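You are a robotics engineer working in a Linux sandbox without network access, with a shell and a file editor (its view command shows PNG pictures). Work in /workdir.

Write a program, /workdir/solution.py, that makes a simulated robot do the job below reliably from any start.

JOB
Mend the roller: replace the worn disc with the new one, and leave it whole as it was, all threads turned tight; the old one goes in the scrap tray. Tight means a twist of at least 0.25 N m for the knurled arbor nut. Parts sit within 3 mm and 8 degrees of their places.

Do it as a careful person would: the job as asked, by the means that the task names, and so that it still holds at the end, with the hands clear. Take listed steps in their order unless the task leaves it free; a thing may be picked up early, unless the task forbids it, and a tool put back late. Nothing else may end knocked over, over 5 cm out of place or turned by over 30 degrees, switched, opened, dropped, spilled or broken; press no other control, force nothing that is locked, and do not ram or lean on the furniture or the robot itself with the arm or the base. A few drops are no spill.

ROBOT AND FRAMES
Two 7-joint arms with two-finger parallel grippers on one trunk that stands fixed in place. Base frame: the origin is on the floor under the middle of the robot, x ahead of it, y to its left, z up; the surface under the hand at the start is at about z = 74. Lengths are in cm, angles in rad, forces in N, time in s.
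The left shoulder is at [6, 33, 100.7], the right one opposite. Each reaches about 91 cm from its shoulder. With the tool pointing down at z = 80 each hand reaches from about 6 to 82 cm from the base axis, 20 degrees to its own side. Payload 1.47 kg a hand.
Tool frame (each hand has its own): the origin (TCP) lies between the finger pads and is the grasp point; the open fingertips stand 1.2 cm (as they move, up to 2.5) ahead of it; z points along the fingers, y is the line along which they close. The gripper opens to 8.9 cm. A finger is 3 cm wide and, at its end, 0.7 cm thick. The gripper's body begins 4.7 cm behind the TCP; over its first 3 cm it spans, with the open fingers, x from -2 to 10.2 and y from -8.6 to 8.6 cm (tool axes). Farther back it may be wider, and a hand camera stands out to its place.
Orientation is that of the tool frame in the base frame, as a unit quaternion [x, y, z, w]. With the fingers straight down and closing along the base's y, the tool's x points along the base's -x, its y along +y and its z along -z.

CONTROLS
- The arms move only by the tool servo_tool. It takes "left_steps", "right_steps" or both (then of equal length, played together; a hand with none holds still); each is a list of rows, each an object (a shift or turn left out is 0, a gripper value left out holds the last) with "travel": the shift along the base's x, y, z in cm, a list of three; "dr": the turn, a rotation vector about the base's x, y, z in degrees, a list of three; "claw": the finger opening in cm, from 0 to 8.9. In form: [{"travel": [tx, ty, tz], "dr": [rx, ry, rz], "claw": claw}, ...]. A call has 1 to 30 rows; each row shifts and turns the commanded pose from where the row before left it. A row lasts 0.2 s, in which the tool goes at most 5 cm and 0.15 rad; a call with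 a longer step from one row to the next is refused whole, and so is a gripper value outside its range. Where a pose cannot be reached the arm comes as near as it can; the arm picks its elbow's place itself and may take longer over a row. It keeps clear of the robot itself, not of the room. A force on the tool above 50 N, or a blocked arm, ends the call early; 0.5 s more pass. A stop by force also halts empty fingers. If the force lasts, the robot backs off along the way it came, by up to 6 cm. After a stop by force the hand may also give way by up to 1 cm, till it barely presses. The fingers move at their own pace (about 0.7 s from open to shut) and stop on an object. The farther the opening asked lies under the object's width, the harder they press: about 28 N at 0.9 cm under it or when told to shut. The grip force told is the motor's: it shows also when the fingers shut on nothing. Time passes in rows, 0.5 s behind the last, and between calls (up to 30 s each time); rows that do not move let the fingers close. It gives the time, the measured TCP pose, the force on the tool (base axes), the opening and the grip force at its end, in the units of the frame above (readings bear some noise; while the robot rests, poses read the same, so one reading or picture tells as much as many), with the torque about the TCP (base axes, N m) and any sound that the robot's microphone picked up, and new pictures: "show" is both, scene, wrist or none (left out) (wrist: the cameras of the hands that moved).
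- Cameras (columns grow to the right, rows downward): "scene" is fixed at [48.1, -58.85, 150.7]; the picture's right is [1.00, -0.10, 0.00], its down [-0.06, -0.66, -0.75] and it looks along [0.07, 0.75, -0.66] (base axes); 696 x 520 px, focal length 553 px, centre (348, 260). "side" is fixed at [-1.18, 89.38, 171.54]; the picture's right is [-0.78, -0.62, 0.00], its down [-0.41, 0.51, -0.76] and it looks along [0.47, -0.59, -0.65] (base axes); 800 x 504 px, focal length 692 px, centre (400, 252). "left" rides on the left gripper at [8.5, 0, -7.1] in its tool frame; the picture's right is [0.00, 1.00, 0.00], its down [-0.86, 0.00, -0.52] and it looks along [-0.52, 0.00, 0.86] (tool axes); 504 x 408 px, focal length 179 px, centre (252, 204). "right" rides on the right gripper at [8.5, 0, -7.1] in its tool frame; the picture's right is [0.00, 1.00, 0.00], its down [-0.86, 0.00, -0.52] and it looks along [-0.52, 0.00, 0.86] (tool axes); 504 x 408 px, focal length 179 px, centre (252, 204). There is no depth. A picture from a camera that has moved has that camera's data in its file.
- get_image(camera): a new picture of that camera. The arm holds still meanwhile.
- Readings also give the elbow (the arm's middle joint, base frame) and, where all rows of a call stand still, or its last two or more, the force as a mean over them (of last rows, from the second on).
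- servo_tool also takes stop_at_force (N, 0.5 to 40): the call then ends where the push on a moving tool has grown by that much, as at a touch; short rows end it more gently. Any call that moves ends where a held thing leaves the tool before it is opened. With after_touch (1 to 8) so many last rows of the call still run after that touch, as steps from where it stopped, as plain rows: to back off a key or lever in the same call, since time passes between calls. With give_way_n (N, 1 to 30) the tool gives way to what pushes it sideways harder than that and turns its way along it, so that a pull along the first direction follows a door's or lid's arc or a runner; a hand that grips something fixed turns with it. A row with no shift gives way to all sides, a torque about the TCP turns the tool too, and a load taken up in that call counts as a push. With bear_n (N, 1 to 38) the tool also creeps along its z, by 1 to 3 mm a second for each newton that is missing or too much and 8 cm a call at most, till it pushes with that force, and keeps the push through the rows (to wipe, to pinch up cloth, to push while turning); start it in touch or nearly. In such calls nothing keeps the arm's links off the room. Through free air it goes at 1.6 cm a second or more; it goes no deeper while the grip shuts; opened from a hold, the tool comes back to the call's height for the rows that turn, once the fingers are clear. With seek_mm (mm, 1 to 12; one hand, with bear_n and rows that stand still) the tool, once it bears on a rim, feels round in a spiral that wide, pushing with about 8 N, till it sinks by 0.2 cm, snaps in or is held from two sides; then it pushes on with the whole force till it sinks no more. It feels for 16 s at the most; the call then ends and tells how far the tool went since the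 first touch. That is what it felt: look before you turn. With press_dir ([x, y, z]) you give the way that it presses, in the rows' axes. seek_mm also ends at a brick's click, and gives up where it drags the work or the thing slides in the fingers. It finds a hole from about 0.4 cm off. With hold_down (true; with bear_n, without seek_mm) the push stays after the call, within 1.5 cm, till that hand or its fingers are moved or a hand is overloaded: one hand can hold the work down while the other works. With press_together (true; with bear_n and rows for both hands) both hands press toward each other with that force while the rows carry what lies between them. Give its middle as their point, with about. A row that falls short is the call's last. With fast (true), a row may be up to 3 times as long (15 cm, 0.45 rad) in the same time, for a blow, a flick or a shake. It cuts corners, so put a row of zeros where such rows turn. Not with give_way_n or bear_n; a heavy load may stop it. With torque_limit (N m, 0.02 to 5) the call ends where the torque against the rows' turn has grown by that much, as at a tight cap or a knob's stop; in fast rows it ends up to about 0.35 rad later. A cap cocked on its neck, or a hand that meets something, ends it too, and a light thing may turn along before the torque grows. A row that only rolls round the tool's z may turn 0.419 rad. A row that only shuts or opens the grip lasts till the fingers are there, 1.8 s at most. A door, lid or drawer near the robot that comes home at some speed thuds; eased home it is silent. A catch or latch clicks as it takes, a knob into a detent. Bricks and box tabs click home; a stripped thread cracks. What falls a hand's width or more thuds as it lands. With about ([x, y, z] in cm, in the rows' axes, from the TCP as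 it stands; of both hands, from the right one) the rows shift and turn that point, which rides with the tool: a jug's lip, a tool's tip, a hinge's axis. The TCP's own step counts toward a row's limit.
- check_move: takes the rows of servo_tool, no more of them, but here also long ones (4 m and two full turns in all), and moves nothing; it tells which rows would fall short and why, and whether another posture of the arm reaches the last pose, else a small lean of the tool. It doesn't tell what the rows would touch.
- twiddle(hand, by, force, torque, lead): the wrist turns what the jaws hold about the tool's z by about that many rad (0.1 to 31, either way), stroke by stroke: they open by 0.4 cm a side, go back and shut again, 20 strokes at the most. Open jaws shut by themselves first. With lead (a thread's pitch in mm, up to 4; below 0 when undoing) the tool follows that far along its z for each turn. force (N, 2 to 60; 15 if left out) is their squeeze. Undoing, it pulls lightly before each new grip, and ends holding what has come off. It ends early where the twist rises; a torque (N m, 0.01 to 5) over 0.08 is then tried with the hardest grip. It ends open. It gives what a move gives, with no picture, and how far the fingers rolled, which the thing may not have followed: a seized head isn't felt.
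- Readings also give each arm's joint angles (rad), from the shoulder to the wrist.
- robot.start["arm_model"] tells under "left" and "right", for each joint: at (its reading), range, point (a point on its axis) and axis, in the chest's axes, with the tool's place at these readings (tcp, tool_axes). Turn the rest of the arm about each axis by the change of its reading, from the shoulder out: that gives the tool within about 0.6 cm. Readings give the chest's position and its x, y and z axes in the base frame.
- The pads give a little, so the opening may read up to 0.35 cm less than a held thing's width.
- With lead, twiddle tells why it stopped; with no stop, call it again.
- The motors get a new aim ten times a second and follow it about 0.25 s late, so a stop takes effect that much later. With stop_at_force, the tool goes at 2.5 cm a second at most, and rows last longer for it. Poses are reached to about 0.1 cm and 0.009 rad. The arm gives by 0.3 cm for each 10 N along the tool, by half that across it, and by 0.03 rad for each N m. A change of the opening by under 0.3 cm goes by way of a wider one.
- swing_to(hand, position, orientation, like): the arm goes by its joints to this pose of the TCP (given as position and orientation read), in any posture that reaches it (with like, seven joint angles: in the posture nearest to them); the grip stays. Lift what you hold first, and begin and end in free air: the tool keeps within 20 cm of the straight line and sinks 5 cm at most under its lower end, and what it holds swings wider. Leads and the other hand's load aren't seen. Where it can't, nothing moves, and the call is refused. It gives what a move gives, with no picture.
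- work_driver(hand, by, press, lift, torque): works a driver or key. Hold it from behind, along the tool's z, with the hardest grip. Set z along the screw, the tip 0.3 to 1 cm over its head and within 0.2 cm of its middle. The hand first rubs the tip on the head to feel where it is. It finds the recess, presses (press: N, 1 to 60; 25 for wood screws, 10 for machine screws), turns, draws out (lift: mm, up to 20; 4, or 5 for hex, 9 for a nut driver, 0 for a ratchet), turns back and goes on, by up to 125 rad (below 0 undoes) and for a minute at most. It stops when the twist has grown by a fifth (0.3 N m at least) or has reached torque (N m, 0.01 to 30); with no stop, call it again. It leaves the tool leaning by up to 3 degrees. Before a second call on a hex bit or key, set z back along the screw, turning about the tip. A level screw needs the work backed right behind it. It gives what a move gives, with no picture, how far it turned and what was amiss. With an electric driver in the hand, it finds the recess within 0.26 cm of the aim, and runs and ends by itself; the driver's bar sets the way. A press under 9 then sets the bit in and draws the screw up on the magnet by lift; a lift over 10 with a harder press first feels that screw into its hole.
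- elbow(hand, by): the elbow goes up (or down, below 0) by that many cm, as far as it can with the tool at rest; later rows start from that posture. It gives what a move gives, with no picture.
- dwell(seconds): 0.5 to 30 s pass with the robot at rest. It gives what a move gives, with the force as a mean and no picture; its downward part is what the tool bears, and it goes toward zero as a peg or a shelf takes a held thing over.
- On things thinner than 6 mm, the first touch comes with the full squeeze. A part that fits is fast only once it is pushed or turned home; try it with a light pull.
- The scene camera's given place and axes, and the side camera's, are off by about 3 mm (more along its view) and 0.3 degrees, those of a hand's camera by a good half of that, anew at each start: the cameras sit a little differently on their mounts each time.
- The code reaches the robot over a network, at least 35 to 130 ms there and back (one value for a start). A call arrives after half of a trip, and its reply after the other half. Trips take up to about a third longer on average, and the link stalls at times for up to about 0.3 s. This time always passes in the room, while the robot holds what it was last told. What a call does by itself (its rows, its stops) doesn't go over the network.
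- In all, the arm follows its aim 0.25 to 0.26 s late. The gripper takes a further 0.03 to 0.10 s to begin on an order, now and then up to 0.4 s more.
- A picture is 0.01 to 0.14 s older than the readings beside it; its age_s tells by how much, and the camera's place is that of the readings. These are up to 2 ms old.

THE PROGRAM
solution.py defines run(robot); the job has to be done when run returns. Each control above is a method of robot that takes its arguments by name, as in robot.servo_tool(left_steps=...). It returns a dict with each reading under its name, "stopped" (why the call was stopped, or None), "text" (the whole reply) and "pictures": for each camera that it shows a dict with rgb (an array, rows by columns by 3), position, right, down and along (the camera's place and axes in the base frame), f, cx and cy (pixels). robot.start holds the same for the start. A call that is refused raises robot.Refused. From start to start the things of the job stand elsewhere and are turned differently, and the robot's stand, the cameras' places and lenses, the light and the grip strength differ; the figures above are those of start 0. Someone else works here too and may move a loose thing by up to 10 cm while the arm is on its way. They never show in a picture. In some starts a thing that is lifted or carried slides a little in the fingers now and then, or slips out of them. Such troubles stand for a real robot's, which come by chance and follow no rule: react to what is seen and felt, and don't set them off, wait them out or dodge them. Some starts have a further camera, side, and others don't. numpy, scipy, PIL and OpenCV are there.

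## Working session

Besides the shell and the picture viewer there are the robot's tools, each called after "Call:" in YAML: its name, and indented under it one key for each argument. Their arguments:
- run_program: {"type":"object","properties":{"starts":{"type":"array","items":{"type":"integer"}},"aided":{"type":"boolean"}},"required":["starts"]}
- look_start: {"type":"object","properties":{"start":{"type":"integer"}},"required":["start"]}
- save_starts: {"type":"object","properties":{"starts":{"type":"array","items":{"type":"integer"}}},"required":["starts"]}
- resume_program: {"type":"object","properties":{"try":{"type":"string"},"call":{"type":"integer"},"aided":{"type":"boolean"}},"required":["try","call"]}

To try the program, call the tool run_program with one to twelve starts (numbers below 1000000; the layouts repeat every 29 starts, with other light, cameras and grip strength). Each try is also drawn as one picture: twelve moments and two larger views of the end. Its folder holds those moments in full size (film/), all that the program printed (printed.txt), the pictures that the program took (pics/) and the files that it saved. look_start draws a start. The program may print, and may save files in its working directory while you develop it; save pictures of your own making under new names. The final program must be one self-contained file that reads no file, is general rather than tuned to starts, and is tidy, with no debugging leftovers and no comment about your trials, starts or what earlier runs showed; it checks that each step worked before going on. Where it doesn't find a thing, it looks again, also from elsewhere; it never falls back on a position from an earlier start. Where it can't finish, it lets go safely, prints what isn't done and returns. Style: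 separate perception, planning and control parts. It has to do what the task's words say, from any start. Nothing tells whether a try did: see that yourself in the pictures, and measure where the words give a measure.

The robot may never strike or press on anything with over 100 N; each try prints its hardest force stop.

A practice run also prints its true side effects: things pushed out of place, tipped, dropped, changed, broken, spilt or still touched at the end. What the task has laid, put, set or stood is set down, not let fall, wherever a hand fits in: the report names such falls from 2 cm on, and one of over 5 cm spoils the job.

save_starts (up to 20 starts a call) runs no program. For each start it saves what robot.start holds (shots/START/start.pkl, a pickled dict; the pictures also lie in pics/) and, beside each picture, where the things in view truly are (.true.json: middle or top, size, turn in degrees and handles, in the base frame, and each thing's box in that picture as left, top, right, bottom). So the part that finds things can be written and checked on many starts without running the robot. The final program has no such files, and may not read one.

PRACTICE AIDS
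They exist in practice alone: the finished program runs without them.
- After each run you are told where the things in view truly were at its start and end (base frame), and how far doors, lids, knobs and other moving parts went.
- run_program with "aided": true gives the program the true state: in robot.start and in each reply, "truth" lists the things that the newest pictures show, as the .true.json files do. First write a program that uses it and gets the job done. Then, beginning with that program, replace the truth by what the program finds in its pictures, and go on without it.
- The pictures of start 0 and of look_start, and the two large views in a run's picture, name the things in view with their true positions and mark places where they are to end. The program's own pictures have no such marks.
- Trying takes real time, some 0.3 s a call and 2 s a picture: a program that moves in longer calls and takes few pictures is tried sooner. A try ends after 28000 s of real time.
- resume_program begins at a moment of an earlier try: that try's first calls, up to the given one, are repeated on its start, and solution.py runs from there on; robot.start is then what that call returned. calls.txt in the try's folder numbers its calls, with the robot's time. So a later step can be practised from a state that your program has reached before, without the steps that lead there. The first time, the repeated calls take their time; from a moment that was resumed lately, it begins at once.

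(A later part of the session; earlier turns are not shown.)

```bash
cd /workdir && cat src/c_planning.py
```

```text
# -------------------------------------------------------------------------------- planning

SHOULDERS = {"left": np.array([6.0, 33.0, 100.7]), "right": np.array([6.0, -33.0, 100.7])}
ARM_SPAN, WRIST_OUT, WRIST_UP = 64.75, 7.6, 24.7    # shoulder to wrist; wrist to TCP with the fingers down
CRAMPED = 22.0          # a hand keeps this far from its shoulder and ahead of the trunk
HEADINGS = np.linspace(-2.3, 2.3, 23)               # the wrist's range, as against the shoulder's bearing
HOVER = 9.0             # the TCP's height over the bench at which a held part clears the tray
OPEN = 8.9
ON_ARBOR, IN_HAND, ON_BENCH, ASKEW, LOST = "on the arbor", "in the hand", "on the bench", "askew", "lost"

# Where on the pads a part's middle may lie: (along the tool's x, short of the fingertips).
PAD_SPOTS = ((0.0, 0.8), (0.0, 0.3), (1.1, 0.8), (-1.1, 0.8), (1.1, 0.3), (-1.1, 0.3), (1.25, 0.15), (-1.25, 0.15))

# A disc on its back is too wide for the fingers. One fingertip goes under its brush and tips it up; it is
# then held by the edge and laid over. The fingertip's stations are (distance short of the middle, height).
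SHOVEL_GAP, SHOVEL_CANT = 3.2, np.pi / 4
SCOOP = ((6.2, 0.2), (3.9, 0.6), (3.5, 1.6), (2.9, 2.8), (2.0, 4.5), (1.0, 6.1))
LAY = ((2.3, 6.0), (2.6, 4.0), (3.4, 2.2), (3.8, 0.75), (7.0, 0.75))


def hand_pose(position, heading, slant=0.0, cant=0.0):
    """Fingers down with the camera's side toward `heading`; a slant raises that side, a cant lowers the +y finger."""
    return Pose(spin(heading * UP) @ DOWNWARD @ spin([cant, slant, 0.0]), np.array(position, float))


@cache
def hand_hull(gap):
    """Points on the fingers, the gripper's body, the camera and the wrist, in the tool frame."""
    half = gap / 2
    boxes = (((-1.5, 1.5), (half, half + 0.7), (0.5, finger_reach(gap))),
             ((-1.5, 1.5), (half, half + 1.7), (-2.5, 0.5)),
             ((-2.0, 2.0), (0.0, half + 4.2), (-7.0, -2.5)),
             ((-2.7, 11.0), (0.0, 2.5), (-12.0, -4.3)),
             ((-7.0, 0.0), (0.0, 3.0), (-13.0, -7.5)),
             ((-4.0, 4.0), (0.0, 6.0), (-18.0, -7.0)),
             ((-7.0, 7.0), (0.0, 7.0), (-33.0, -18.0)))
    points = np.array([point for box in boxes
                       for point in product(*(np.linspace(low, high, int((high - low) / 3) + 2) for low, high in box))])
    return np.vstack([points, points * [1, -1, 1]])


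def forearm_hull(side, hand):
    """Points under the forearm, which rises from the wrist toward the elbow."""
    wrist = hand.apply(-WRIST_UP * UP)
    along = unit(SHOULDERS[side] + 25.0 * UP - wrist)
    return np.vstack([wrist + distance * along + circle(5.0, 6, -4.0) for distance in (8.0, 16.0, 24.0)])


def bearing(side, position):
    """The direction from the shoulder; as a heading, it leaves the wrist in the middle of its range."""
    return np.arctan2(position[1] - SHOULDERS[side][1], position[0] - SHOULDERS[side][0])


def reach_left(side, xy, z):
    """How much farther out than this a hand with its fingers down could go at that height."""
    rise = z + WRIST_UP - SHOULDERS[side][2]
    return np.sqrt(ARM_SPAN ** 2 - rise ** 2) + WRIST_OUT - length(xy[..., :2] - SHOULDERS[side][:2])


def overreach(side, hand):
    """How much too far out a hand of any attitude is."""
    upright = hand.apply(-WRIST_UP * UP) - WRIST_UP * UP
    return max(WRIST_OUT * (1 + hand.R[2, 2]) - reach_left(side, upright, upright[2]), 0.0)


def within_reach(side, hand):
    """The pose, shifted toward the shoulder or away from it as far as the arm needs."""
    outward = max(CRAMPED - length((hand.p - SHOULDERS[side])[:2]), 0.0) - overreach(side, hand)
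    return hand.shifted(outward * toward(bearing(side, hand.p)) + [max(CRAMPED - hand.p[0], 0.0), 0.0, 0.0])


def rest_pose(side):
    position = [30.0, np.sign(SHOULDERS[side][1]) * 38.0, BENCH_Z + 38.0]
    return hand_pose(position, bearing(side, position))


def survey_poses():
    """Poses high over the bench from which the hands' cameras look across it."""
    for x, y in ((42.0, 12.0), (52.0, 35.0)):
        for side in SHOULDERS:
            position = [x, np.sign(SHOULDERS[side][1]) * y, BENCH_Z + 38.0]
            for offset in (2.2, -2.2):
                yield side, hand_pose(position, bearing(side, position) + offset)


def arch(heights):
    """The lowest line without dips that passes over these evenly spaced heights."""
    places = np.arange(len(heights))
    return np.max([np.interp(places, pair, heights[list(pair)], left=0.0, right=0.0)
                   for pair in combinations(places, 2)], axis=0)


# A grip is the pose of a held part in the tool frame.

def grip_height(kind, top):
    """The TCP's height for gripping an upright part whose top face is at `top`."""
    return top - kind.grip_depth + finger_reach(2 * kind.radius)


def pinch(way, overlap):
    """The grip on the edge of a disc's brush; the hub is on the side `way` of the tool's y."""
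    place = [0.0, way * (HUB_HEIGHT + BRUSH_THICKNESS / 2), finger_reach(BRUSH_THICKNESS) + DISC.extent - overlap]
    return Pose(spin([-way * np.pi / 2, 0.0, 0.0]), np.array(place))


def is_pinch(grip):
    return abs(grip.R[1, 2]) > 0.7


def grip_width(kind, grip):
    return BRUSH_THICKNESS if is_pinch(grip) else 2 * kind.radius


@cache
def grips(kind):
    """Ways to hold a part: across its rim at any angle, and a disc also by the edge of its brush."""
    hull, tips = hand_hull(2 * kind.radius), finger_reach(2 * kind.radius)
    centred = Pose.level(kind.steps[0][1] / 2 * UP)
    across = [Pose(spin([0.0, angle, 0.0]) @ DOWNWARD, np.array([x, 0.0, tips - depth])) @ centred
              for angle in np.arange(32) * np.pi / 16 for x, depth in PAD_SPOTS]
    if not kind.has_brush:
        return across
    over_brush = [grip for grip in across if grip.inverse().apply(hull)[:, 2].min() > 0.05 - HUB_HEIGHT]
    return over_brush + [pinch(1, 1.0), pinch(-1, 1.0)]


def levelling(grip):
    """The slant and the cant with which a hand on the bench brings its load nearest to upright."""
    axis = grip.R[:, 2]
    if is_pinch(grip):
        return 0.0, -np.sign(axis[1]) * SHOVEL_CANT
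    return np.clip(np.arctan2(axis[0], -axis[2]), -0.5, 0.9), 0.0


def shovel_path(spot, heading, cant, stations):
    """The poses of a canted hand whose lower fingertip passes the stations for a disc over this spot."""
    hand = hand_pose(spot, heading, cant=cant)
    tip = hand.R @ [0.0, np.sign(cant) * SHOVEL_GAP / 2, finger_reach(SHOVEL_GAP)]
    ahead = toward(heading + np.sign(cant) * np.pi / 2)
    return [hand.shifted(height * UP - short * ahead - tip) for short, height in stations]


def set_down_path(kind, grip, spot, heading):
    """The hand's pose at which its load touches down on this spot, and those by which it then withdraws."""
    slant, cant = levelling(grip)
    if cant:
        return shovel_path(spot, heading, cant, LAY)
    hand = kind.stood(hand_pose(spot, heading, slant).R @ grip.R, spot) @ grip.inverse()
    return [hand.shifted(max(spot[2] - hand.apply(hand_hull(2 * kind.radius))[:, 2].min(), 0.0) * UP)]


@dataclass
class Plan:
    """A hand's poses at a part on the bench, with its opening there and the grip that it gets."""
    path: list
    opening: float
    grip: Pose = None
    cost: float = 0.0


def direct_grasps(kind, pose):
    """Plans to take a part as it lies, which cost the more the less they allow it to be righted."""
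    floor = kind.levels(pose)[0]
    for face in [pose, kind.overturned(pose)][:1 + kind.reversible]:
        steepest = np.arctan2(face.R[2, 1], face.R[2, 0])
        for grip in grips(kind):
            width = grip_width(kind, grip)
            left_over = (hand_pose(np.zeros(3), 0.0, *levelling(grip)) @ grip).tilt
            for turn in steepest + np.arange(16) * np.pi / 8:
                hand = face @ Pose.level(np.zeros(3), turn) @ grip.inverse()
                lean = np.pi - hand.tilt
                if lean < 1.0 and hand.apply(hand_hull(width))[:, 2].min() > floor + 0.1:
                    cost = 3.0 * max(left_over - 0.4, 0.0) + 0.5 * (lean + left_over) + 2.0 * abs(hand.R[2, 1])
                    cost += 0.6 * abs(kind.middle(grip)[0]) - 0.3 * (finger_reach(width) - kind.middle(grip)[2])
                    yield Plan([hand.shifted(-2.5 * hand.R[:, 2]), hand], width + 2.0, grip, cost)


def scoops(kind, pose):
    """Plans to take a disc that lies on its back, from the sides where its brush stands off the floor."""
    floor, rim = kind.levels(pose)[0], pose.apply(circle(kind.extent, 48, -HUB_HEIGHT))
    for heading, way in product(np.arange(24) * np.pi / 12, (1, -1)):
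        ahead = toward(heading + way * np.pi / 2)
        edge = rim[np.argmin(rim @ ahead)]
        raised = edge[2] - HUB_HEIGHT - floor
        if raised > -0.15:
            spot = np.append((edge + kind.extent * ahead)[:2], floor + max(raised, 0.0))
            yield Plan(shovel_path(spot, heading, way * SHOVEL_CANT, SCOOP), SHOVEL_GAP, pinch(way, 0.4), abs(raised))


@dataclass(eq=False)
class Part:
    kind: Kind
    pose: Pose          # where it was last seen or put
    where: str
    seat: float = None  # the height of its top face in the whole roller
    missed: list = field(default_factory=list)      # places at which the fingers have found nothing

    @property
    def place(self):
        return self.kind.middle(self.pose)[:2]

    @property
    def is_seated(self):
        return self.pose.p[2] < self.seat + (THREAD_START + 0.4 if self.kind is NUT else 0.25)


@dataclass(frozen=True)
class Block:
    """An upright obstacle: a rectangle round the pose of its top, widened by a radius."""
    top: Pose
    radius: float
    half_sides: tuple = (0.0, 0.0)

    def beside(self, points):
        """How far the points lie outside it, seen from above."""
        outside = np.abs((points[..., :2] - self.top.p[:2]) @ self.top.R[:2, :2]) - self.half_sides
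        return length(np.maximum(outside, 0.0)) + np.minimum(outside.max(axis=-1), 0.0) - self.radius

    def room(self, points):
        return np.maximum(self.beside(points), points[:, 2] - self.top.p[2]).min()


@dataclass
class Layout:
    """What is known of the work place, and where the hands may go in it."""
    arbor: np.ndarray           # the stud's end
    tray: Pose
    parts: list
    plate: Pose = None
    grid: BenchMap = None
    open_map: np.ndarray = None
    blocked: list = field(default_factory=list)
    axis_places: list = field(default_factory=list)
    hexagon_turns: list = field(default_factory=list)

    @property
    def bench(self):
        return self.arbor[2] - ARBOR_HEIGHT

    def map_bench(self, views):
        """Sets the tray and the new disc at the bench's height, and maps the plate and the bare bench."""
        spare, = self.parts
        spare.pose = spare.pose.at_height(self.bench + DISC.height)
        self.tray = self.tray.at_height(self.bench + TRAY_FLOOR)
        self.grid = BenchMap(self.bench)
        self.plate = find_plate(self.grid, views, self.arbor[:2])
        known = [(self.arbor[:2], 10.5), (spare.place, DISC.extent + 2.0), (self.tray.p[:2], 14.0)]
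        self.open_map = open_bench(self.grid, views, known)

    def nearest_side(self, xy):
        return max(SHOULDERS, key=lambda side: reach_left(side, xy, self.bench))

    def reaches(self, side, xy):
        uncramped = min(xy[0], length(xy[:2] - SHOULDERS[side][:2])) > CRAMPED
        return uncramped and reach_left(side, xy, self.bench + HOVER) > 0.7

    def side_for(self, xy):
        """The side that works at the arbor if it reaches this place too, else the one that does better."""
        sides = [self.nearest_side(self.arbor), *SHOULDERS]
        return next((side for side in sides if self.reaches(side, xy)), self.nearest_side(xy))

    def mapped(self, points):
        """How far the points lie inside the bench that is known to be open."""
        return self.grid.value(self.open_map, points[:, :2])

    # The arbor

    @property
    def travel_height(self):
        """The TCP's height at which a held part passes over the stud."""
        heights = self.arbor[2] + np.arange(4.4, 6.05, 0.1)
        reached = reach_left(self.nearest_side(self.arbor), self.arbor, heights) > 0.05
        return heights[reached].max(initial=heights[0])

    def note_axis(self, pose):
        """Takes in the pose that a part had on the arbor."""
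        self.axis_places.append(pose.p[:2])
        self.arbor = np.append(np.median(self.axis_places, axis=0), self.arbor[2])

    @property
    def hexagon_turn(self):
        turns = np.array(self.hexagon_turns)
        middle = min(turns, key=lambda turn: np.abs(wrap(turns - turn, SIXTH)).sum())
        return middle + np.median(wrap(turns - middle, SIXTH))

    def arbor_hand(self, z, offset=0.0):
        return hand_pose([*self.arbor[:2], z], bearing(self.nearest_side(self.arbor), self.arbor) + offset)

    def threading_hand(self, kind, grip, top, twist):
        """The hand's pose that brings the held part, level and in line with the arbor, to the height `top`."""
        turn = (self.arbor_hand(top) @ grip).turn
        if kind.hexagonal:
            turn += wrap(self.hexagon_turn - turn, SIXTH)
        return Pose.level([*self.arbor[:2], top], turn + twist) @ grip.inverse()

    # Keeping clear

    def blocks(self, but=None):
        """The obstacles on the bench, leaving out the given part."""
        stack = min([part.seat - part.kind.height for part in self.parts if part.seat and part.where != ON_ARBOR],
                    default=self.arbor[2])
        stud, half = Pose.level(self.arbor), TRAY_SIDE / 2
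        blocks = [Block(stud, 1.3), Block(stud.at_height(stack), DISC.extent + 0.3),
                  Block(self.plate, 0.2, (PLATE_SIDE / 2, PLATE_SIDE / 2))]
        blocks += [Block(self.tray @ Pose.level(half * toward(turn) + (TRAY_HEIGHT - TRAY_FLOOR) * UP, turn), 0.6,
                         (0.0, half)) for turn in np.arange(4) * np.pi / 2]
        blocks += [Block(Pose.level([*part.place, part.kind.levels(part.pose)[1]]), part.kind.extent)
                   for part in self.parts if part.where in (ON_BENCH, ASKEW) and part is not but]
        return blocks + [Block(Pose.level([*xy, self.bench + TRAY_HEIGHT]), 3.0) for xy in self.blocked]

    def clear_heights(self, hands, hull, margin):
        """For each of these poses, the least height of the TCP at which the hull keeps this margin."""
        blocks, heights = self.blocks(), []
        for hand in hands:
            points = hand.at_height(0.0).apply(hull)
            tops = np.max([np.where(block.beside(points) < margin, block.top.p[2], self.bench) for block in blocks],
                          axis=0)
            tops[(self.mapped(points) < 0.0) & (points[:, 0] > self.arbor[0])] = self.travel_height
            heights.append((tops + margin - points[:, 2]).max())
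        return np.array(heights)

    def low_course(self, side, course, hull):
        """The poses of a course, at the least heights at which the hull passes over everything on the way."""
        ceiling = self.travel_height + max(hull[:, 2].max() - 4.5, 0.0)
        heights = np.maximum(self.clear_heights(course, hull, 2.5), self.bench + HOVER)
        heights[-1] = max(heights[-1], course[-1].p[2])
        heights = np.minimum(heights, ceiling)
        heights[0] = max(heights[0], course[0].p[2])
        return [within_reach(side, hand.at_height(z)) for hand, z in zip(course, arch(heights))]

    def ranked(self, side, plans, part, attempt=0):
        """(room, plan) for each plan, best first; later attempts favour other headings."""
        blocks, favoured = self.blocks(part), (0.0, 1.3, -1.3, 2.2, -2.2)[attempt % 5]
        rated = []
        for plan in plans:
            first = plan.path[0]
            swept = np.vstack([hand.apply(hand_hull(plan.opening)) for hand in plan.path] + [forearm_hull(side, first)])
            room = min(block.room(swept) for block in blocks)
            mapped = self.mapped(swept[swept[:, 0] > first.p[0] - 3.0]).min()
            offset = wrap(first.turn - bearing(side, first.p))
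            strain = 10.0 * max(abs(offset) - HEADINGS[-1] - 0.05, 0.0) + 2.0 * overreach(side, first)
            merit = min(room, 3.0) + 4.0 * min(room - 0.5, 0.0) + 0.4 * (min(mapped, 3.0) - abs(offset - favoured))
            rated.append((merit - strain - plan.cost, room, plan))
        return [entry[1:] for entry in sorted(rated, key=lambda entry: -entry[0])]

    # Taking up and setting down

    def upright_grasp(self, side, part, attempt=0):
        """The room and the plan for taking a part that lies flat, with the fingers straight down."""
        position = [*part.place, grip_height(part.kind, part.pose.p[2])]
        plans = [Plan([hand_pose(position, heading)], 2 * part.kind.radius + 2.0)
                 for heading in bearing(side, position) + HEADINGS]
        return self.ranked(side, plans, part, attempt)[0]

    def regrasps(self, side, part, attempt):
        """Plans, best first, to take a part that lies askew."""
        on_its_back = part.kind.has_brush and part.pose.tilt > 2.45
        plans = (scoops if on_its_back else direct_grasps)(part.kind, part.pose)
        return [plan for room, plan in self.ranked(side, plans, part, attempt) if room > -0.2]

    def set_downs(self, side, part, grip, spot):
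        """Plans, best first, to set a held part down on this spot."""
        opening = SHOVEL_GAP if is_pinch(grip) else part.kind.opening
        plans = [Plan(set_down_path(part.kind, grip, spot, heading), opening)
                 for heading in bearing(side, spot) + HEADINGS]
        return [plan for _, plan in self.ranked(side, plans, part)]

    def free_spot(self, sides, part, near):
        """A spot on the bench, not far from `near` and with room round it, that all these hands reach."""
        xy = self.grid.xy
        room = np.min([block.beside(xy) for block in self.blocks(part)], axis=0)
        usable = (room > 6.5) & (length(xy - self.arbor[:2]) > 16.0) & (length(xy - self.tray.p[:2]) > TRAY_SIDE / 2)
        for side in sides:
            usable &= reach_left(side, xy, self.bench + HOVER) > 3.0
            usable &= np.minimum(xy[..., 0], length(xy - SHOULDERS[side][:2])) > CRAMPED + 5.0
        cost = length(xy - near) + 1.5 * np.maximum(13.0 - self.open_map, 0.0) + 1.5 * np.maximum(10.0 - room, 0.0)
        cost += 1.5 * np.maximum(np.abs(xy[..., 0] - self.arbor[0] + 10.0) - 9.0, 0.0)
        cost += 100 * (self.open_map < part.kind.extent + 1.0)
        if not usable.any():
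            raise Failure("there is no free place on the bench")
        return np.append(self.grid.best(np.where(usable, -cost, -np.inf))[0], self.bench)

    def tray_spot(self, side):
        """The spot nearest to the tray's middle at which this hand can lay a disc in it, or None."""
        shift = toward(bearing(side, self.tray.p)) * min(reach_left(side, self.tray.p, self.bench + HOVER) - 0.8, 0.0)
        return self.tray.p + shift if np.abs(shift @ self.tray.R).max() < 1.9 else None

    def over_tray(self, xy):
        return np.abs((xy - self.tray.p[:2]) @ self.tray.R[:2, :2]).max() < TRAY_SIDE / 2 - 0.5

    def in_tray(self, part):
        return self.over_tray(part.place) and part.kind.levels(part.pose)[1] < self.bench + TRAY_HEIGHT

    # Lost parts

    def unclaimed(self, part):
        """The cells on which the part is not to be mistaken for the roller or for another part."""
        alike = [other.place for other in self.parts if other is not part and other.where in (ON_BENCH, ASKEW)
                 and (other.kind is part.kind or part.kind in (NUT, FLANGE))]
        cells = length(self.grid.xy - self.arbor[:2]) > DISC.extent
        return np.all([cells] + [length(self.grid.xy - xy) > 2.5 for xy in alike], axis=0)

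    @property
    def nooks(self):
        """The cells at the plate and the tray, where a part has little bare bench round it."""
        return np.minimum(length(self.grid.xy - self.arbor[:2]), length(self.grid.xy - self.tray.p[:2])) < 11.0

    def vantages(self, part):
        """Poses from which to look for a lost part: over its last place, then ever farther round the roller."""
        stops = [(part.place, 1.5), (part.place, -1.5)]
        for radius, count in ((17.0, 6), (40.0, 10)):
            ring = self.arbor + circle(radius, count)
            ring = ring[self.mapped(ring) > 5.0, :2]
            stops += [(xy, 0.0) for xy in ring[np.argsort(length(ring - part.place))]]
        sides = [self.side_for(xy) for xy, _ in stops]
        return [(side, hand_pose([*xy, self.travel_height], bearing(side, xy) + offset))
                for side, (xy, offset) in zip(sides, stops)]

    def leads(self, part, sightings):
        """The places that are worth a close look, likeliest first."""
        if not sightings:
            return []
        places = np.array([part.kind.middle(seen.pose)[:2] for seen in sightings])
        merits = np.array([seen.support for seen in sightings]) - 0.04 * length(places - part.place)
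        merits -= 2.0 * (self.mapped(places) < 3.0)
        return [places[index] for index in np.argsort(-merits) if merits[index] > 0.5]

    def close_poses(self, side, xy, kind):
        """Three poses, as low as there is room for, from which the hand's camera sees this place."""
        hands = [hand_pose(np.append(xy, 0.0) - 2.5 * toward(heading), heading)
                 for heading in bearing(side, xy) + np.array([1.8, 0.0, -1.8])]
        heights = np.maximum(self.clear_heights(hands, hand_hull(OPEN), 1.5), self.bench + 2 * kind.extent + 3.5)
        return [hand.at_height(z) for hand, z in zip(hands, heights)]

    def credence(self, part, seen):
        """A close sighting's support, raised where nothing else could have been taken for the part."""
        place = part.kind.middle(seen.pose)[None]
        room = min(self.mapped(place)[0], *(block.beside(place)[0] for block in self.blocks(part)))
        misses = sum(length(place[0, :2] - xy) < 2.0 for xy in part.missed)
        return seen.support + 1.8 * (room > part.kind.extent + 1.5) - 1.0 * misses

    def note_fallen(self, part, pose):
        """Takes in the pose in which a lost part is seen, and whether it can be picked up as it lies."""
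        kind = part.kind
        if kind.reversible and pose.tilt > np.pi / 2:
            pose = kind.overturned(pose)
        place, lowest = kind.middle(pose)[:2], kind.levels(pose)[0]
        floor = self.tray.p[2] if self.over_tray(place) else self.bench
        tops = [block.top.p[2] for block in self.blocks(part) if block.beside(place) < 0.0]
        rest = max([floor] + [top for top in tops if top < lowest + 0.7])
        lean = np.cross(pose.R[:, 2], np.sign(pose.R[2, 2]) * UP)
        attitude = spin(lean * (length(lean) < 0.07)) @ pose.R
        part.pose = kind.stood(attitude, np.append(place, rest if lowest < rest + 0.7 else lowest))
        side = self.side_for(place)
        flat = part.pose.tilt < 0.01 and kind.levels(part.pose)[0] < floor + 0.1
        handy = flat and self.reaches(side, place) and self.upright_grasp(side, part)[0] > 0.6
        part.where = ON_BENCH if handy else ASKEW
```

```bash
cd /workdir && cat src/e_job.py
```

```text
# --------------------------------------------------------------------------------- the job

TIGHT = 0.5             # N m, twice what is asked
SURE = 2.2              # the support at which a close sighting needs no second opinion
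FEELER_GAP = 2.8        # the fingertips pass the hexagon and land on a part's face


class Job:
    def __init__(self, robot):
        self.rig = Rig(robot)
        self.arms = {side: Arm(self.rig, side) for side in SHOULDERS}
        self.layout = self.worker = None
        self.attempt = 0
        self.undone = ["the worn disc is not in the tray", "the new disc is not fitted"]

    def run(self):
        views = self.persist(self.survey)
        self.persist(self.measure_arbor, views)
        spare, = self.layout.parts
        self.undone.append("the roller is not whole and tight")
        waiting, worn = self.take_apart()
        self.persist(self.scrap, worn)
        self.undone.pop(0)
        spare.seat = worn.seat
        worn.seat = None
        self.persist(self.put_on, spare)
        self.undone.pop(0)
        for part in reversed(waiting):
            self.persist(self.put_on, part)
        self.undone.pop(0)

    def persist(self, step, *arguments):
        """Runs a step, which goes on from wherever things are, again after each mishap."""
        for self.attempt in range(10):
            try:
                return step(*arguments)
            except Mishap as mishap:
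                print(f"Trying again: {mishap}.")
        raise Failure(f"the step '{step.__name__.replace('_', ' ')}' failed again and again")

    def leave(self):
        """Sets down what a hand still holds and takes both hands clear."""
        for arm in self.arms.values():
            if arm.load:
                self.persist(self.unload, arm)
        for arm in self.arms.values():
            self.persist(self.rest, arm)

    # Moving about

    def rise(self, arm):
        if self.layout and arm.pose.p[2] < self.layout.travel_height - 0.3:
            arm.move(within_reach(arm.side, arm.pose.at_height(self.layout.travel_height)))

    def rest(self, arm):
        if length(arm.pose.p - rest_pose(arm.side).p) > 2.0:
            self.rise(arm)
            arm.move(rest_pose(arm.side))

    def make_way(self, arm):
        for other in self.arms.values():
            if other is not arm:
                self.rest(other)

    def travel(self, arm, goal, opening=None):
        """Up, across over whatever stands in the way, and gently down to the goal."""
        self.make_way(arm)
        course = self.layout.low_course(arm.side, arm.course(goal), arm.hull(opening))
        if course[0].p[2] > arm.pose.p[2] + 0.3:
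            arm.move(course[0])
        arm.move_along(course[1:], opening)
        if goal.p[2] < course[-1].p[2] - 0.1:
            arm.lower_to(within_reach(arm.side, goal))

    def hover_over(self, arm, hand, opening=None):
        self.travel(arm, hand.at_height(max(self.layout.bench + HOVER, hand.p[2] + 2.5)), opening)

    def go_to_arbor(self, z, opening):
        """Brings the empty working hand onto the arbor's axis, at this height."""
        arm, goal = self.worker, self.layout.arbor_hand(z)
        if length(arm.pose.p[:2] - goal.p[:2]) > 0.5:
            self.travel(arm, goal.at_height(self.layout.travel_height), opening)
        if z > arm.pose.p[2]:
            arm.rise(z - arm.pose.p[2])
        if abs(wrap(goal.turn - arm.pose.turn)) > 0.1:
            arm.move(goal.at_height(arm.pose.p[2]))
        if abs(arm.gap - opening) > 0.3:
            arm.set_fingers(opening)
        if length(arm.pose.p - goal.p) > 0.2:
            arm.lower_to(goal)

    # Finding things

    def survey(self):
        """Finds the roller, the new disc and the tray, with more views if need be; returns the views."""
        pictures = self.rig.robot.start["pictures"]
        views = self.rig.fixed_views(pictures) + [arm.view(pictures[side]) for side, arm in self.arms.items()]
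        grid, vantages = BenchMap(BENCH_Z), survey_poses()
        while True:
            roller, tray = find_roller(grid, views), find_tray(grid, views)
            spare = None if roller is None else find_spare(grid, views, roller)
            if spare is not None and tray is not None:
                break
            side, pose = next(vantages, (None, None))
            if side is None:
                raise Failure("the roller, the new disc and the tray are not all to be seen")
            for arm in self.arms.values():
                self.rest(arm)
            self.arms[side].move(pose)
            views += [self.arms[side].look()] + self.rig.fixed_views()
        spare = Part(DISC, Pose.level([*spare, BENCH_Z + DISC.height]), ON_BENCH)
        self.layout = Layout(np.array([*roller, BENCH_Z + ARBOR_HEIGHT]), tray, [spare])
        self.layout.map_bench(views)
        self.worker = self.arms[self.layout.nearest_side(roller)]
        return views

    def measure_arbor(self, views):
        """Feels the nut's height, then views the nut from all round to learn its place and the camera's."""
        arm, layout = self.worker, self.layout
        self.travel(arm, layout.arbor_hand(layout.travel_height, (0.0, 1.4, -1.4)[self.attempt % 3]), OPEN)
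        seen = find_part(arm.look(), NUT, Pose.level(layout.arbor), 4.5, height_sd=0.6)
        if seen is None:
            raise Mishap("the nut is not to be seen")
        layout.arbor = seen.pose.p
        top = self.feel_top(layout.arbor[2] + 0.5, 2.0)
        if top is None:
            raise Mishap("the nut is not to be felt")
        layout.arbor = np.append(layout.arbor[:2], top)
        self.go_to_arbor(top + 3.0, OPEN)
        around, found = [], None
        for offset in (-0.8, -2.2, 0.8, 2.2, 1.5, 0.0, -1.5):
            arm.move(layout.arbor_hand(top + 1.9, offset))
            around.append(arm.look())
            found = len(around) >= 4 and calibrate(around, layout.arbor)
            if found:
                break
        if not found:
            raise Mishap("the views of the nut do not agree")
        arm.eye, layout.arbor = found
        layout.note_axis(Pose.level(layout.arbor))
        layout.map_bench(views + around)

    def feel_top(self, expected, beyond):
        """The height of the uppermost face on the arbor, by touch; None if it is lower than `beyond` allows."""
        arm, reach = self.worker, finger_reach(FEELER_GAP)
        start = max(expected + reach + 0.8, min(arm.pose.p[2], self.layout.travel_height))
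        if length(arm.pose.p[:2] - self.layout.arbor[:2]) > 0.5:
            start = self.layout.travel_height
        self.go_to_arbor(start, FEELER_GAP)
        if not arm.feel_down(self.layout.arbor_hand(expected + reach), beyond):
            return None
        top = arm.pose.p[2] - reach
        arm.rise(0.6)
        return top

    def sight(self, view, part, reach):
        """Looks for a part that lies flat on the bench or in the tray, and notes its pose; tells whether it is seen."""
        layout = self.layout
        for floor in (layout.bench, layout.tray.p[2]):
            plane = Pose.level([*part.place, floor + part.kind.height])
            seen = find_part(view, part.kind, plane, reach, allowed=layout.grid.test(layout.unclaimed(part)))
            if seen and (floor > layout.bench) == layout.over_tray(seen.pose.p[:2]):
                part.pose, part.where = seen.pose, ON_BENCH
                return True
        return False

    def search(self, part):
        """Finds a lost part again, on the arbor by touch or elsewhere by sight."""
        ways = [self.felt_on_arbor, self.seen_fallen]
        if part.missed or length(part.place - self.layout.arbor[:2]) > 1.5:
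            ways.reverse()
        if not any(found(part) for found in ways):
            raise Failure(f"the {part.kind.name} is nowhere to be seen")

    def seen_fallen(self, part):
        """Looks round from above, and closely at what may be the part; the longer it takes, the less must show."""
        inspected, best = [], Sighting(part.pose, -np.inf)
        for count, (side, vantage) in enumerate(self.layout.vantages(part)):
            with suppress(Mishap):
                for xy in self.look_round(self.arms[side], vantage, part):
                    new = all(length(xy - other) > 2.0 for other in inspected)
                    if new and best.support < SURE and len(inspected) < 3 + 2 * count:
                        inspected.append(xy)
                        best = max([best] + self.inspect(part, xy), key=lambda seen: seen.support)
            if best.support > max(SURE - 0.6 * count, 0.4):
                self.layout.note_fallen(part, best.pose)
                return True
        return False

    def look_round(self, arm, vantage, part):
        layout = self.layout
        self.travel(arm, vantage, OPEN)
        possible = layout.unclaimed(part) & (layout.open_map > 0.5)
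        return layout.leads(part, spot_fallen(layout.grid, arm.look(), part.kind, possible, layout.nooks))

    def inspect(self, part, xy):
        """Sightings of the part in close views of this place from three sides."""
        layout, views = self.layout, []
        arm = self.arms[layout.side_for(xy)]
        for pose in layout.close_poses(arm.side, xy, part.kind):
            self.travel(arm, pose, OPEN)
            views.append(arm.look())
        allowed = layout.grid.test(layout.unclaimed(part))
        found = find_fallen(views, part.kind, np.append(xy, layout.bench), 3.0, allowed)
        return [Sighting(seen.pose, layout.credence(part, seen)) for seen in found]

    def felt_on_arbor(self, part):
        self.rise(self.worker)
        top = None if part.seat is None else self.feel_top(part.seat, 0.55)
        if top is not None:
            part.pose, part.where = Pose.level([*self.layout.arbor[:2], top]), ON_ARBOR
        return top is not None

    # Taking apart

    def take_apart(self):
        """Clears the arbor down to the worn disc; returns the parts that wait on the bench, and that disc."""
        waiting, top = [], self.layout.arbor[2]
        for kind in (NUT, FLANGE, DISC, SPACER, DISC):
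            part = Part(kind, Pose.level([*self.layout.arbor[:2], top]), ON_ARBOR, seat=top)
            self.layout.parts.append(part)
            if kind is DISC and self.persist(self.is_worn, part):
                part.kind = WORN
                return waiting, part
            self.persist(self.set_aside, part)
            waiting.append(part)
            top -= kind.height
        raise Failure("no worn disc is within reach of the fingers")

    def is_worn(self, part):
        self.go_to_arbor(part.seat + 4.5, part.kind.opening)
        return has_red_hub(self.worker.look(), part.pose)

    def set_aside(self, part):
        self.lay_out(part)
        if part.where == ON_ARBOR:
            self.take_off(part)
            self.lay_out(part)

    def grip_on_arbor(self, part):
        height = grip_height(part.kind, part.pose.p[2])
        self.go_to_arbor(height, part.kind.opening)
        self.worker.settle(self.layout.arbor_hand(height))
        self.worker.take_upright(part)

    def take_off(self, part):
        """Draws the uppermost part off the arbor, and learns from it how the arbor stands."""
        arm, layout, kind = self.worker, self.layout, part.kind
        if kind is NUT:
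            self.unscrew(part)
        else:
            self.grip_on_arbor(part)
        gripped, nominal = arm.pose, arm.grip
        if not arm.slide(layout.arbor[2] + 0.4 + kind.height - (gripped @ nominal).p[2]):
            arm.slide(gripped.p[2] - arm.pose.p[2])
            arm.release(LOST)
            raise Mishap(f"the {kind.name} sticks on the arbor")
        view = arm.look()
        firm = find_part(view, kind, view.tool @ nominal, 0.6, coloured=False)
        if firm and length(firm.pose.p - (view.tool @ nominal).p) < 0.2:
            arm.grip = view.tool.inverse() @ firm.pose
        held = find_held(view, kind, arm.grip)
        if held is None:
            return
        if kind.hexagonal and part.is_seated and (view.tool @ held).tilt < 0.05:
            layout.hexagon_turns.append((gripped @ held).turn)
            if length(held.p - nominal.p) < 0.2:
                layout.note_axis(gripped @ held)
        arm.grip = held

    def unscrew(self, nut):
        """Turns the nut out till a light pull lifts it; ends holding it."""
        arm = self.worker
        for _ in range(5):
            thread_left = nut.seat + THREAD_START - nut.pose.p[2]
            if thread_left < 0.2:
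                self.grip_on_arbor(nut)
                if arm.approach(arm.pose.shifted(0.6 * UP), step=0.1, guard=8.0):
                    return
                arm.release(ON_ARBOR)
            self.go_to_arbor(grip_height(NUT, nut.pose.p[2] + 0.1), NUT.opening)
            grip = arm.pose.inverse() @ nut.pose
            arm.twiddle(max(thread_left, 0.0) + 0.25, torque=1.5)
            if arm.gap < 2 * NUT.radius + 0.3:
                nut.pose = arm.pose @ grip
                arm.take_upright(nut)
                return
            self.feel_nut(nut)
        raise Failure("the nut does not come off")

    def feel_nut(self, nut):
        tips = self.worker.pose.p[2] - finger_reach(2 * NUT.radius)
        top = self.feel_top(tips + NUT.grip_depth, 1.3)
        if top is None:
            nut.where = LOST
            raise Mishap("the nut is not on the stud")
        nut.pose = nut.pose.at_height(top)

    # On the bench

    def lay_out(self, part):
        """Goes on till a part that is off the arbor lies upright on the bench, with room to take it."""
        for _ in range(5):
            if part.where == LOST:
                self.search(part)
            if part.where == ASKEW:
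                self.regrasp(part)
            if part.where != IN_HAND:
                return
            self.unload(next(arm for arm in self.arms.values() if arm.load is part))
        raise Mishap(f"the {part.kind.name} does not come to lie upright")

    def regrasp(self, part):
        """Takes up a part that lies askew or in a tight place, in a grip from which it can be righted."""
        layout = self.layout
        for arm in sorted(self.arms.values(), key=lambda arm: arm.side != layout.side_for(part.place)):
            self.make_way(arm)
            plan = arm.first_feasible(layout.regrasps(arm.side, part, self.attempt)[:30])
            if plan:
                self.hover_over(arm, plan.path[0], plan.opening)
                part.where = LOST
                arm.follow(plan.path)
                arm.take(part, plan.grip)
                arm.approach(arm.pose.shifted(-2.5 * arm.pose.R[:, 2]), guard=10.0)
                return
        part.where = LOST
        part.missed.append(part.place)
        raise Mishap(f"no hand gets at the {part.kind.name}")

    def pick(self, arm, part):
        """Takes a part from the bench, and looks at it again at each stage of the way down."""
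        kind = part.kind
        _, plan = self.layout.upright_grasp(arm.side, part, self.attempt)
        hand, = plan.path
        self.hover_over(arm, hand, plan.opening)
        for above, tolerance in ((kind.grip_depth + 1.0, 2.0), (0.0, 0.8), (None, 0.5)):
            expected, view, part.where = part.pose.p, arm.look(), LOST
            if not (self.sight(view, part, 2.5) or self.sight(view, part, 13.0)):
                raise Mishap(f"the {kind.name} is not where it was")
            if length(part.pose.p - expected) > tolerance:
                raise Mishap(f"the {kind.name} has been moved")
            hand = Pose(hand.R, np.append(part.place, grip_height(kind, part.pose.p[2])))
            if above is not None:
                part.where = LOST
                arm.lower_to(hand.shifted(above * UP))
        arm.settle(hand)
        arm.take_upright(part)
        view = arm.look()
        seen = find_part(view, kind, Pose.level(part.pose.p), 1.0, coloured=False)
        if seen:
            arm.grip = view.tool.inverse() @ seen.pose

    def put_down(self, arm, spot):
        """Sets the held part on a level floor, and lets go only once that bears it."""
        part, layout = arm.load, self.layout
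        plans = layout.set_downs(arm.side, part, arm.grip, spot)
        touch, *withdrawal = (arm.first_feasible(plans[:8]) or plans[0]).path
        leeway = 2.0 if withdrawal else 0.9
        self.hover_over(arm, touch)
        if not arm.feel_down(touch, leeway):
            raise Mishap(f"nothing bears the {part.kind.name}")
        if arm.pose.p[2] > touch.p[2] + leeway:
            layout.blocked.append(spot[:2])
            raise Mishap(f"something is in the way under the {part.kind.name}")
        arm.release(LOST)
        if part.pose.tilt < 0.1:
            part.pose, part.where = Pose.level([*part.place, spot[2] + part.kind.height], part.pose.turn), ON_BENCH
        arm.follow(withdrawal)
        arm.rise(part.kind.grip_depth + 0.7)

    def unload(self, arm, taker=None):
        """Sets the held part down nearby, where the arm that is to take it next reaches it too."""
        sides = (arm.side, (taker or self.worker).side)
        self.put_down(arm, self.layout.free_spot(sides, arm.load, arm.pose.p[:2]))

    def fetch(self, arm, part):
        """Brings a loose part into this hand, by way of the other hand and the bench if need be."""
        other, = [other for other in self.arms.values() if other is not arm]
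        if part.where == ON_BENCH and not self.layout.reaches(arm.side, part.place):
            if not self.layout.reaches(other.side, part.place):
                part.where = LOST
                raise Mishap(f"the {part.kind.name} lies out of reach")
            self.pick(other, part)
        if other.load is part:
            self.unload(other, arm)
        if arm.load is not part:
            self.pick(arm, part)

    def look_at_tray(self, arm):
        view = replace(arm.look(), load_radius=arm.load.kind.extent + 0.4 if arm.load else 0.0)
        grid = self.layout.grid
        tray = find_tray(grid, [view]) or find_tray(grid, [view] + self.rig.fixed_views())
        if tray is None:
            raise Mishap("the tray is not to be seen")
        self.layout.tray = tray
        return view

    def scrap(self, worn):
        layout = self.layout
        if worn.where == LOST:
            self.search(worn)
        if worn.where == ASKEW and layout.in_tray(worn):
            return
        self.lay_out(worn)
        if worn.where == ON_ARBOR:
            self.take_off(worn)
        arm = self.worker
        if layout.tray_spot(arm.side) is None:
            arm = self.arms[layout.nearest_side(layout.tray.p)]
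        self.fetch(arm, worn)
        for height in (HOVER + 7.0, HOVER):
            over, = layout.set_downs(arm.side, worn, arm.grip, layout.tray.p)[0].path
            self.travel(arm, over.at_height(layout.bench + height))
            self.look_at_tray(arm)
        spot = layout.tray_spot(arm.side)
        if spot is None:
            raise Mishap("the tray is out of this hand's reach")
        self.put_down(arm, spot)
        arm.move(within_reach(arm.side, arm.pose.at_height(layout.bench + HOVER + 3.0)), OPEN)
        if not self.sight(self.look_at_tray(arm), worn, 4.0):
            self.search(worn)
        if not layout.in_tray(worn):
            raise Mishap("the worn disc is not seen in the tray")

    # Putting together

    def put_on(self, part):
        """Fits a part; one that is found on the arbor after a mishap is drawn off and fitted anew."""
        self.lay_out(part)
        if part.where == ON_ARBOR:
            self.take_off(part)
        else:
            self.fetch(self.worker, part)
        self.thread_on(part)
        if not part.is_seated:
            raise Mishap(f"the {part.kind.name} is not down on its seat")
        if part.kind is NUT:
            self.tighten(part)

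    def thread_on(self, part):
        """Leads the held part over the stud and down the arbor, lets go, and feels how high it stands."""
        arm, layout, kind = self.worker, self.layout, part.kind
        rest = part.seat + (0.0 if kind.hexagonal else THREAD_START)
        over_stud = layout.arbor[2] + kind.height + 0.5
        self.travel(arm, layout.threading_hand(kind, arm.grip, over_stud + 2.0, 0.0))
        for twist in (0.0, 0.0, 0.035, -0.035):
            self.check_grip(arm)
            if self.enter(part, rest, twist):
                break
            arm.slide(over_stud - arm.load_pose.p[2])
        else:
            raise Mishap(f"the {kind.name} does not go onto the arbor")
        arm.approach(arm.pose.shifted((rest - 0.5 - arm.load_pose.p[2]) * UP), step=0.1, guard=6.0)
        arm.release(LOST)
        top = self.feel_top(max(part.pose.p[2], rest), max(part.pose.p[2] - rest, 0.0) + 0.55)
        if top is None:
            raise Mishap(f"the {kind.name} is not felt on the arbor")
        part.pose, part.where = Pose.level([*layout.arbor[:2], top]), ON_ARBOR

    @staticmethod
    def check_grip(arm):
        held = find_held(arm.look(), arm.load.kind, arm.grip)
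        if held is None or (arm.pose @ held).tilt > 0.2 or held.p[2] > finger_reach(arm.gap) - 0.3:
            raise Mishap(f"the {arm.load.kind.name} does not sit well in the fingers")
        arm.grip = held

    def enter(self, part, rest, twist):
        """Lowers the held part onto the arbor to just over the height `rest`; tells whether it got there."""
        arm, layout, kind = self.worker, self.layout, part.kind
        mouth = layout.arbor[2] + kind.height - (STUD_LENGTH if kind.hexagonal else 0.0)

        def hand(top):
            return layout.threading_hand(kind, arm.grip, top, twist)

        if not arm.approach(hand(mouth + 1.0), step=0.3, guard=4.0):
            return False
        if not arm.approach(hand(mouth + 0.2), step=0.1, guard=4.0):
            return False
        if arm.slide(max(mouth - 1.2, rest + 0.2) - arm.load_pose.p[2], step=0.08):
            arm.slide(min(rest + 0.4 - arm.load_pose.p[2], 0.0))
        return arm.load_pose.p[2] < rest + 0.55

    def tighten(self, nut):
        arm = self.worker
        for _ in range(4):
            self.go_to_arbor(grip_height(NUT, nut.pose.p[2] + 0.25), NUT.opening)
            tight = arm.twiddle(nut.seat - 0.35 - nut.pose.p[2], torque=TIGHT)
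            self.feel_nut(nut)
            if tight and nut.pose.p[2] < nut.seat + 0.15:
                return
            if tight:
                self.take_off(nut)
                raise Mishap("the nut bound before it was down")
        raise Failure("the nut does not get tight")


def run(robot):
    job = Job(robot)
    try:
        job.run()
    except Failure as failure:
        print(f"Stopped: {failure}. Not done: {'; '.join(job.undone)}.")
    try:
        job.leave()
    except Failure as failure:
        print(f"The hands could not be cleared: {failure}.")
    if not job.undone:
        print("The roller is mended and tight, and the worn disc is in the tray.")
```

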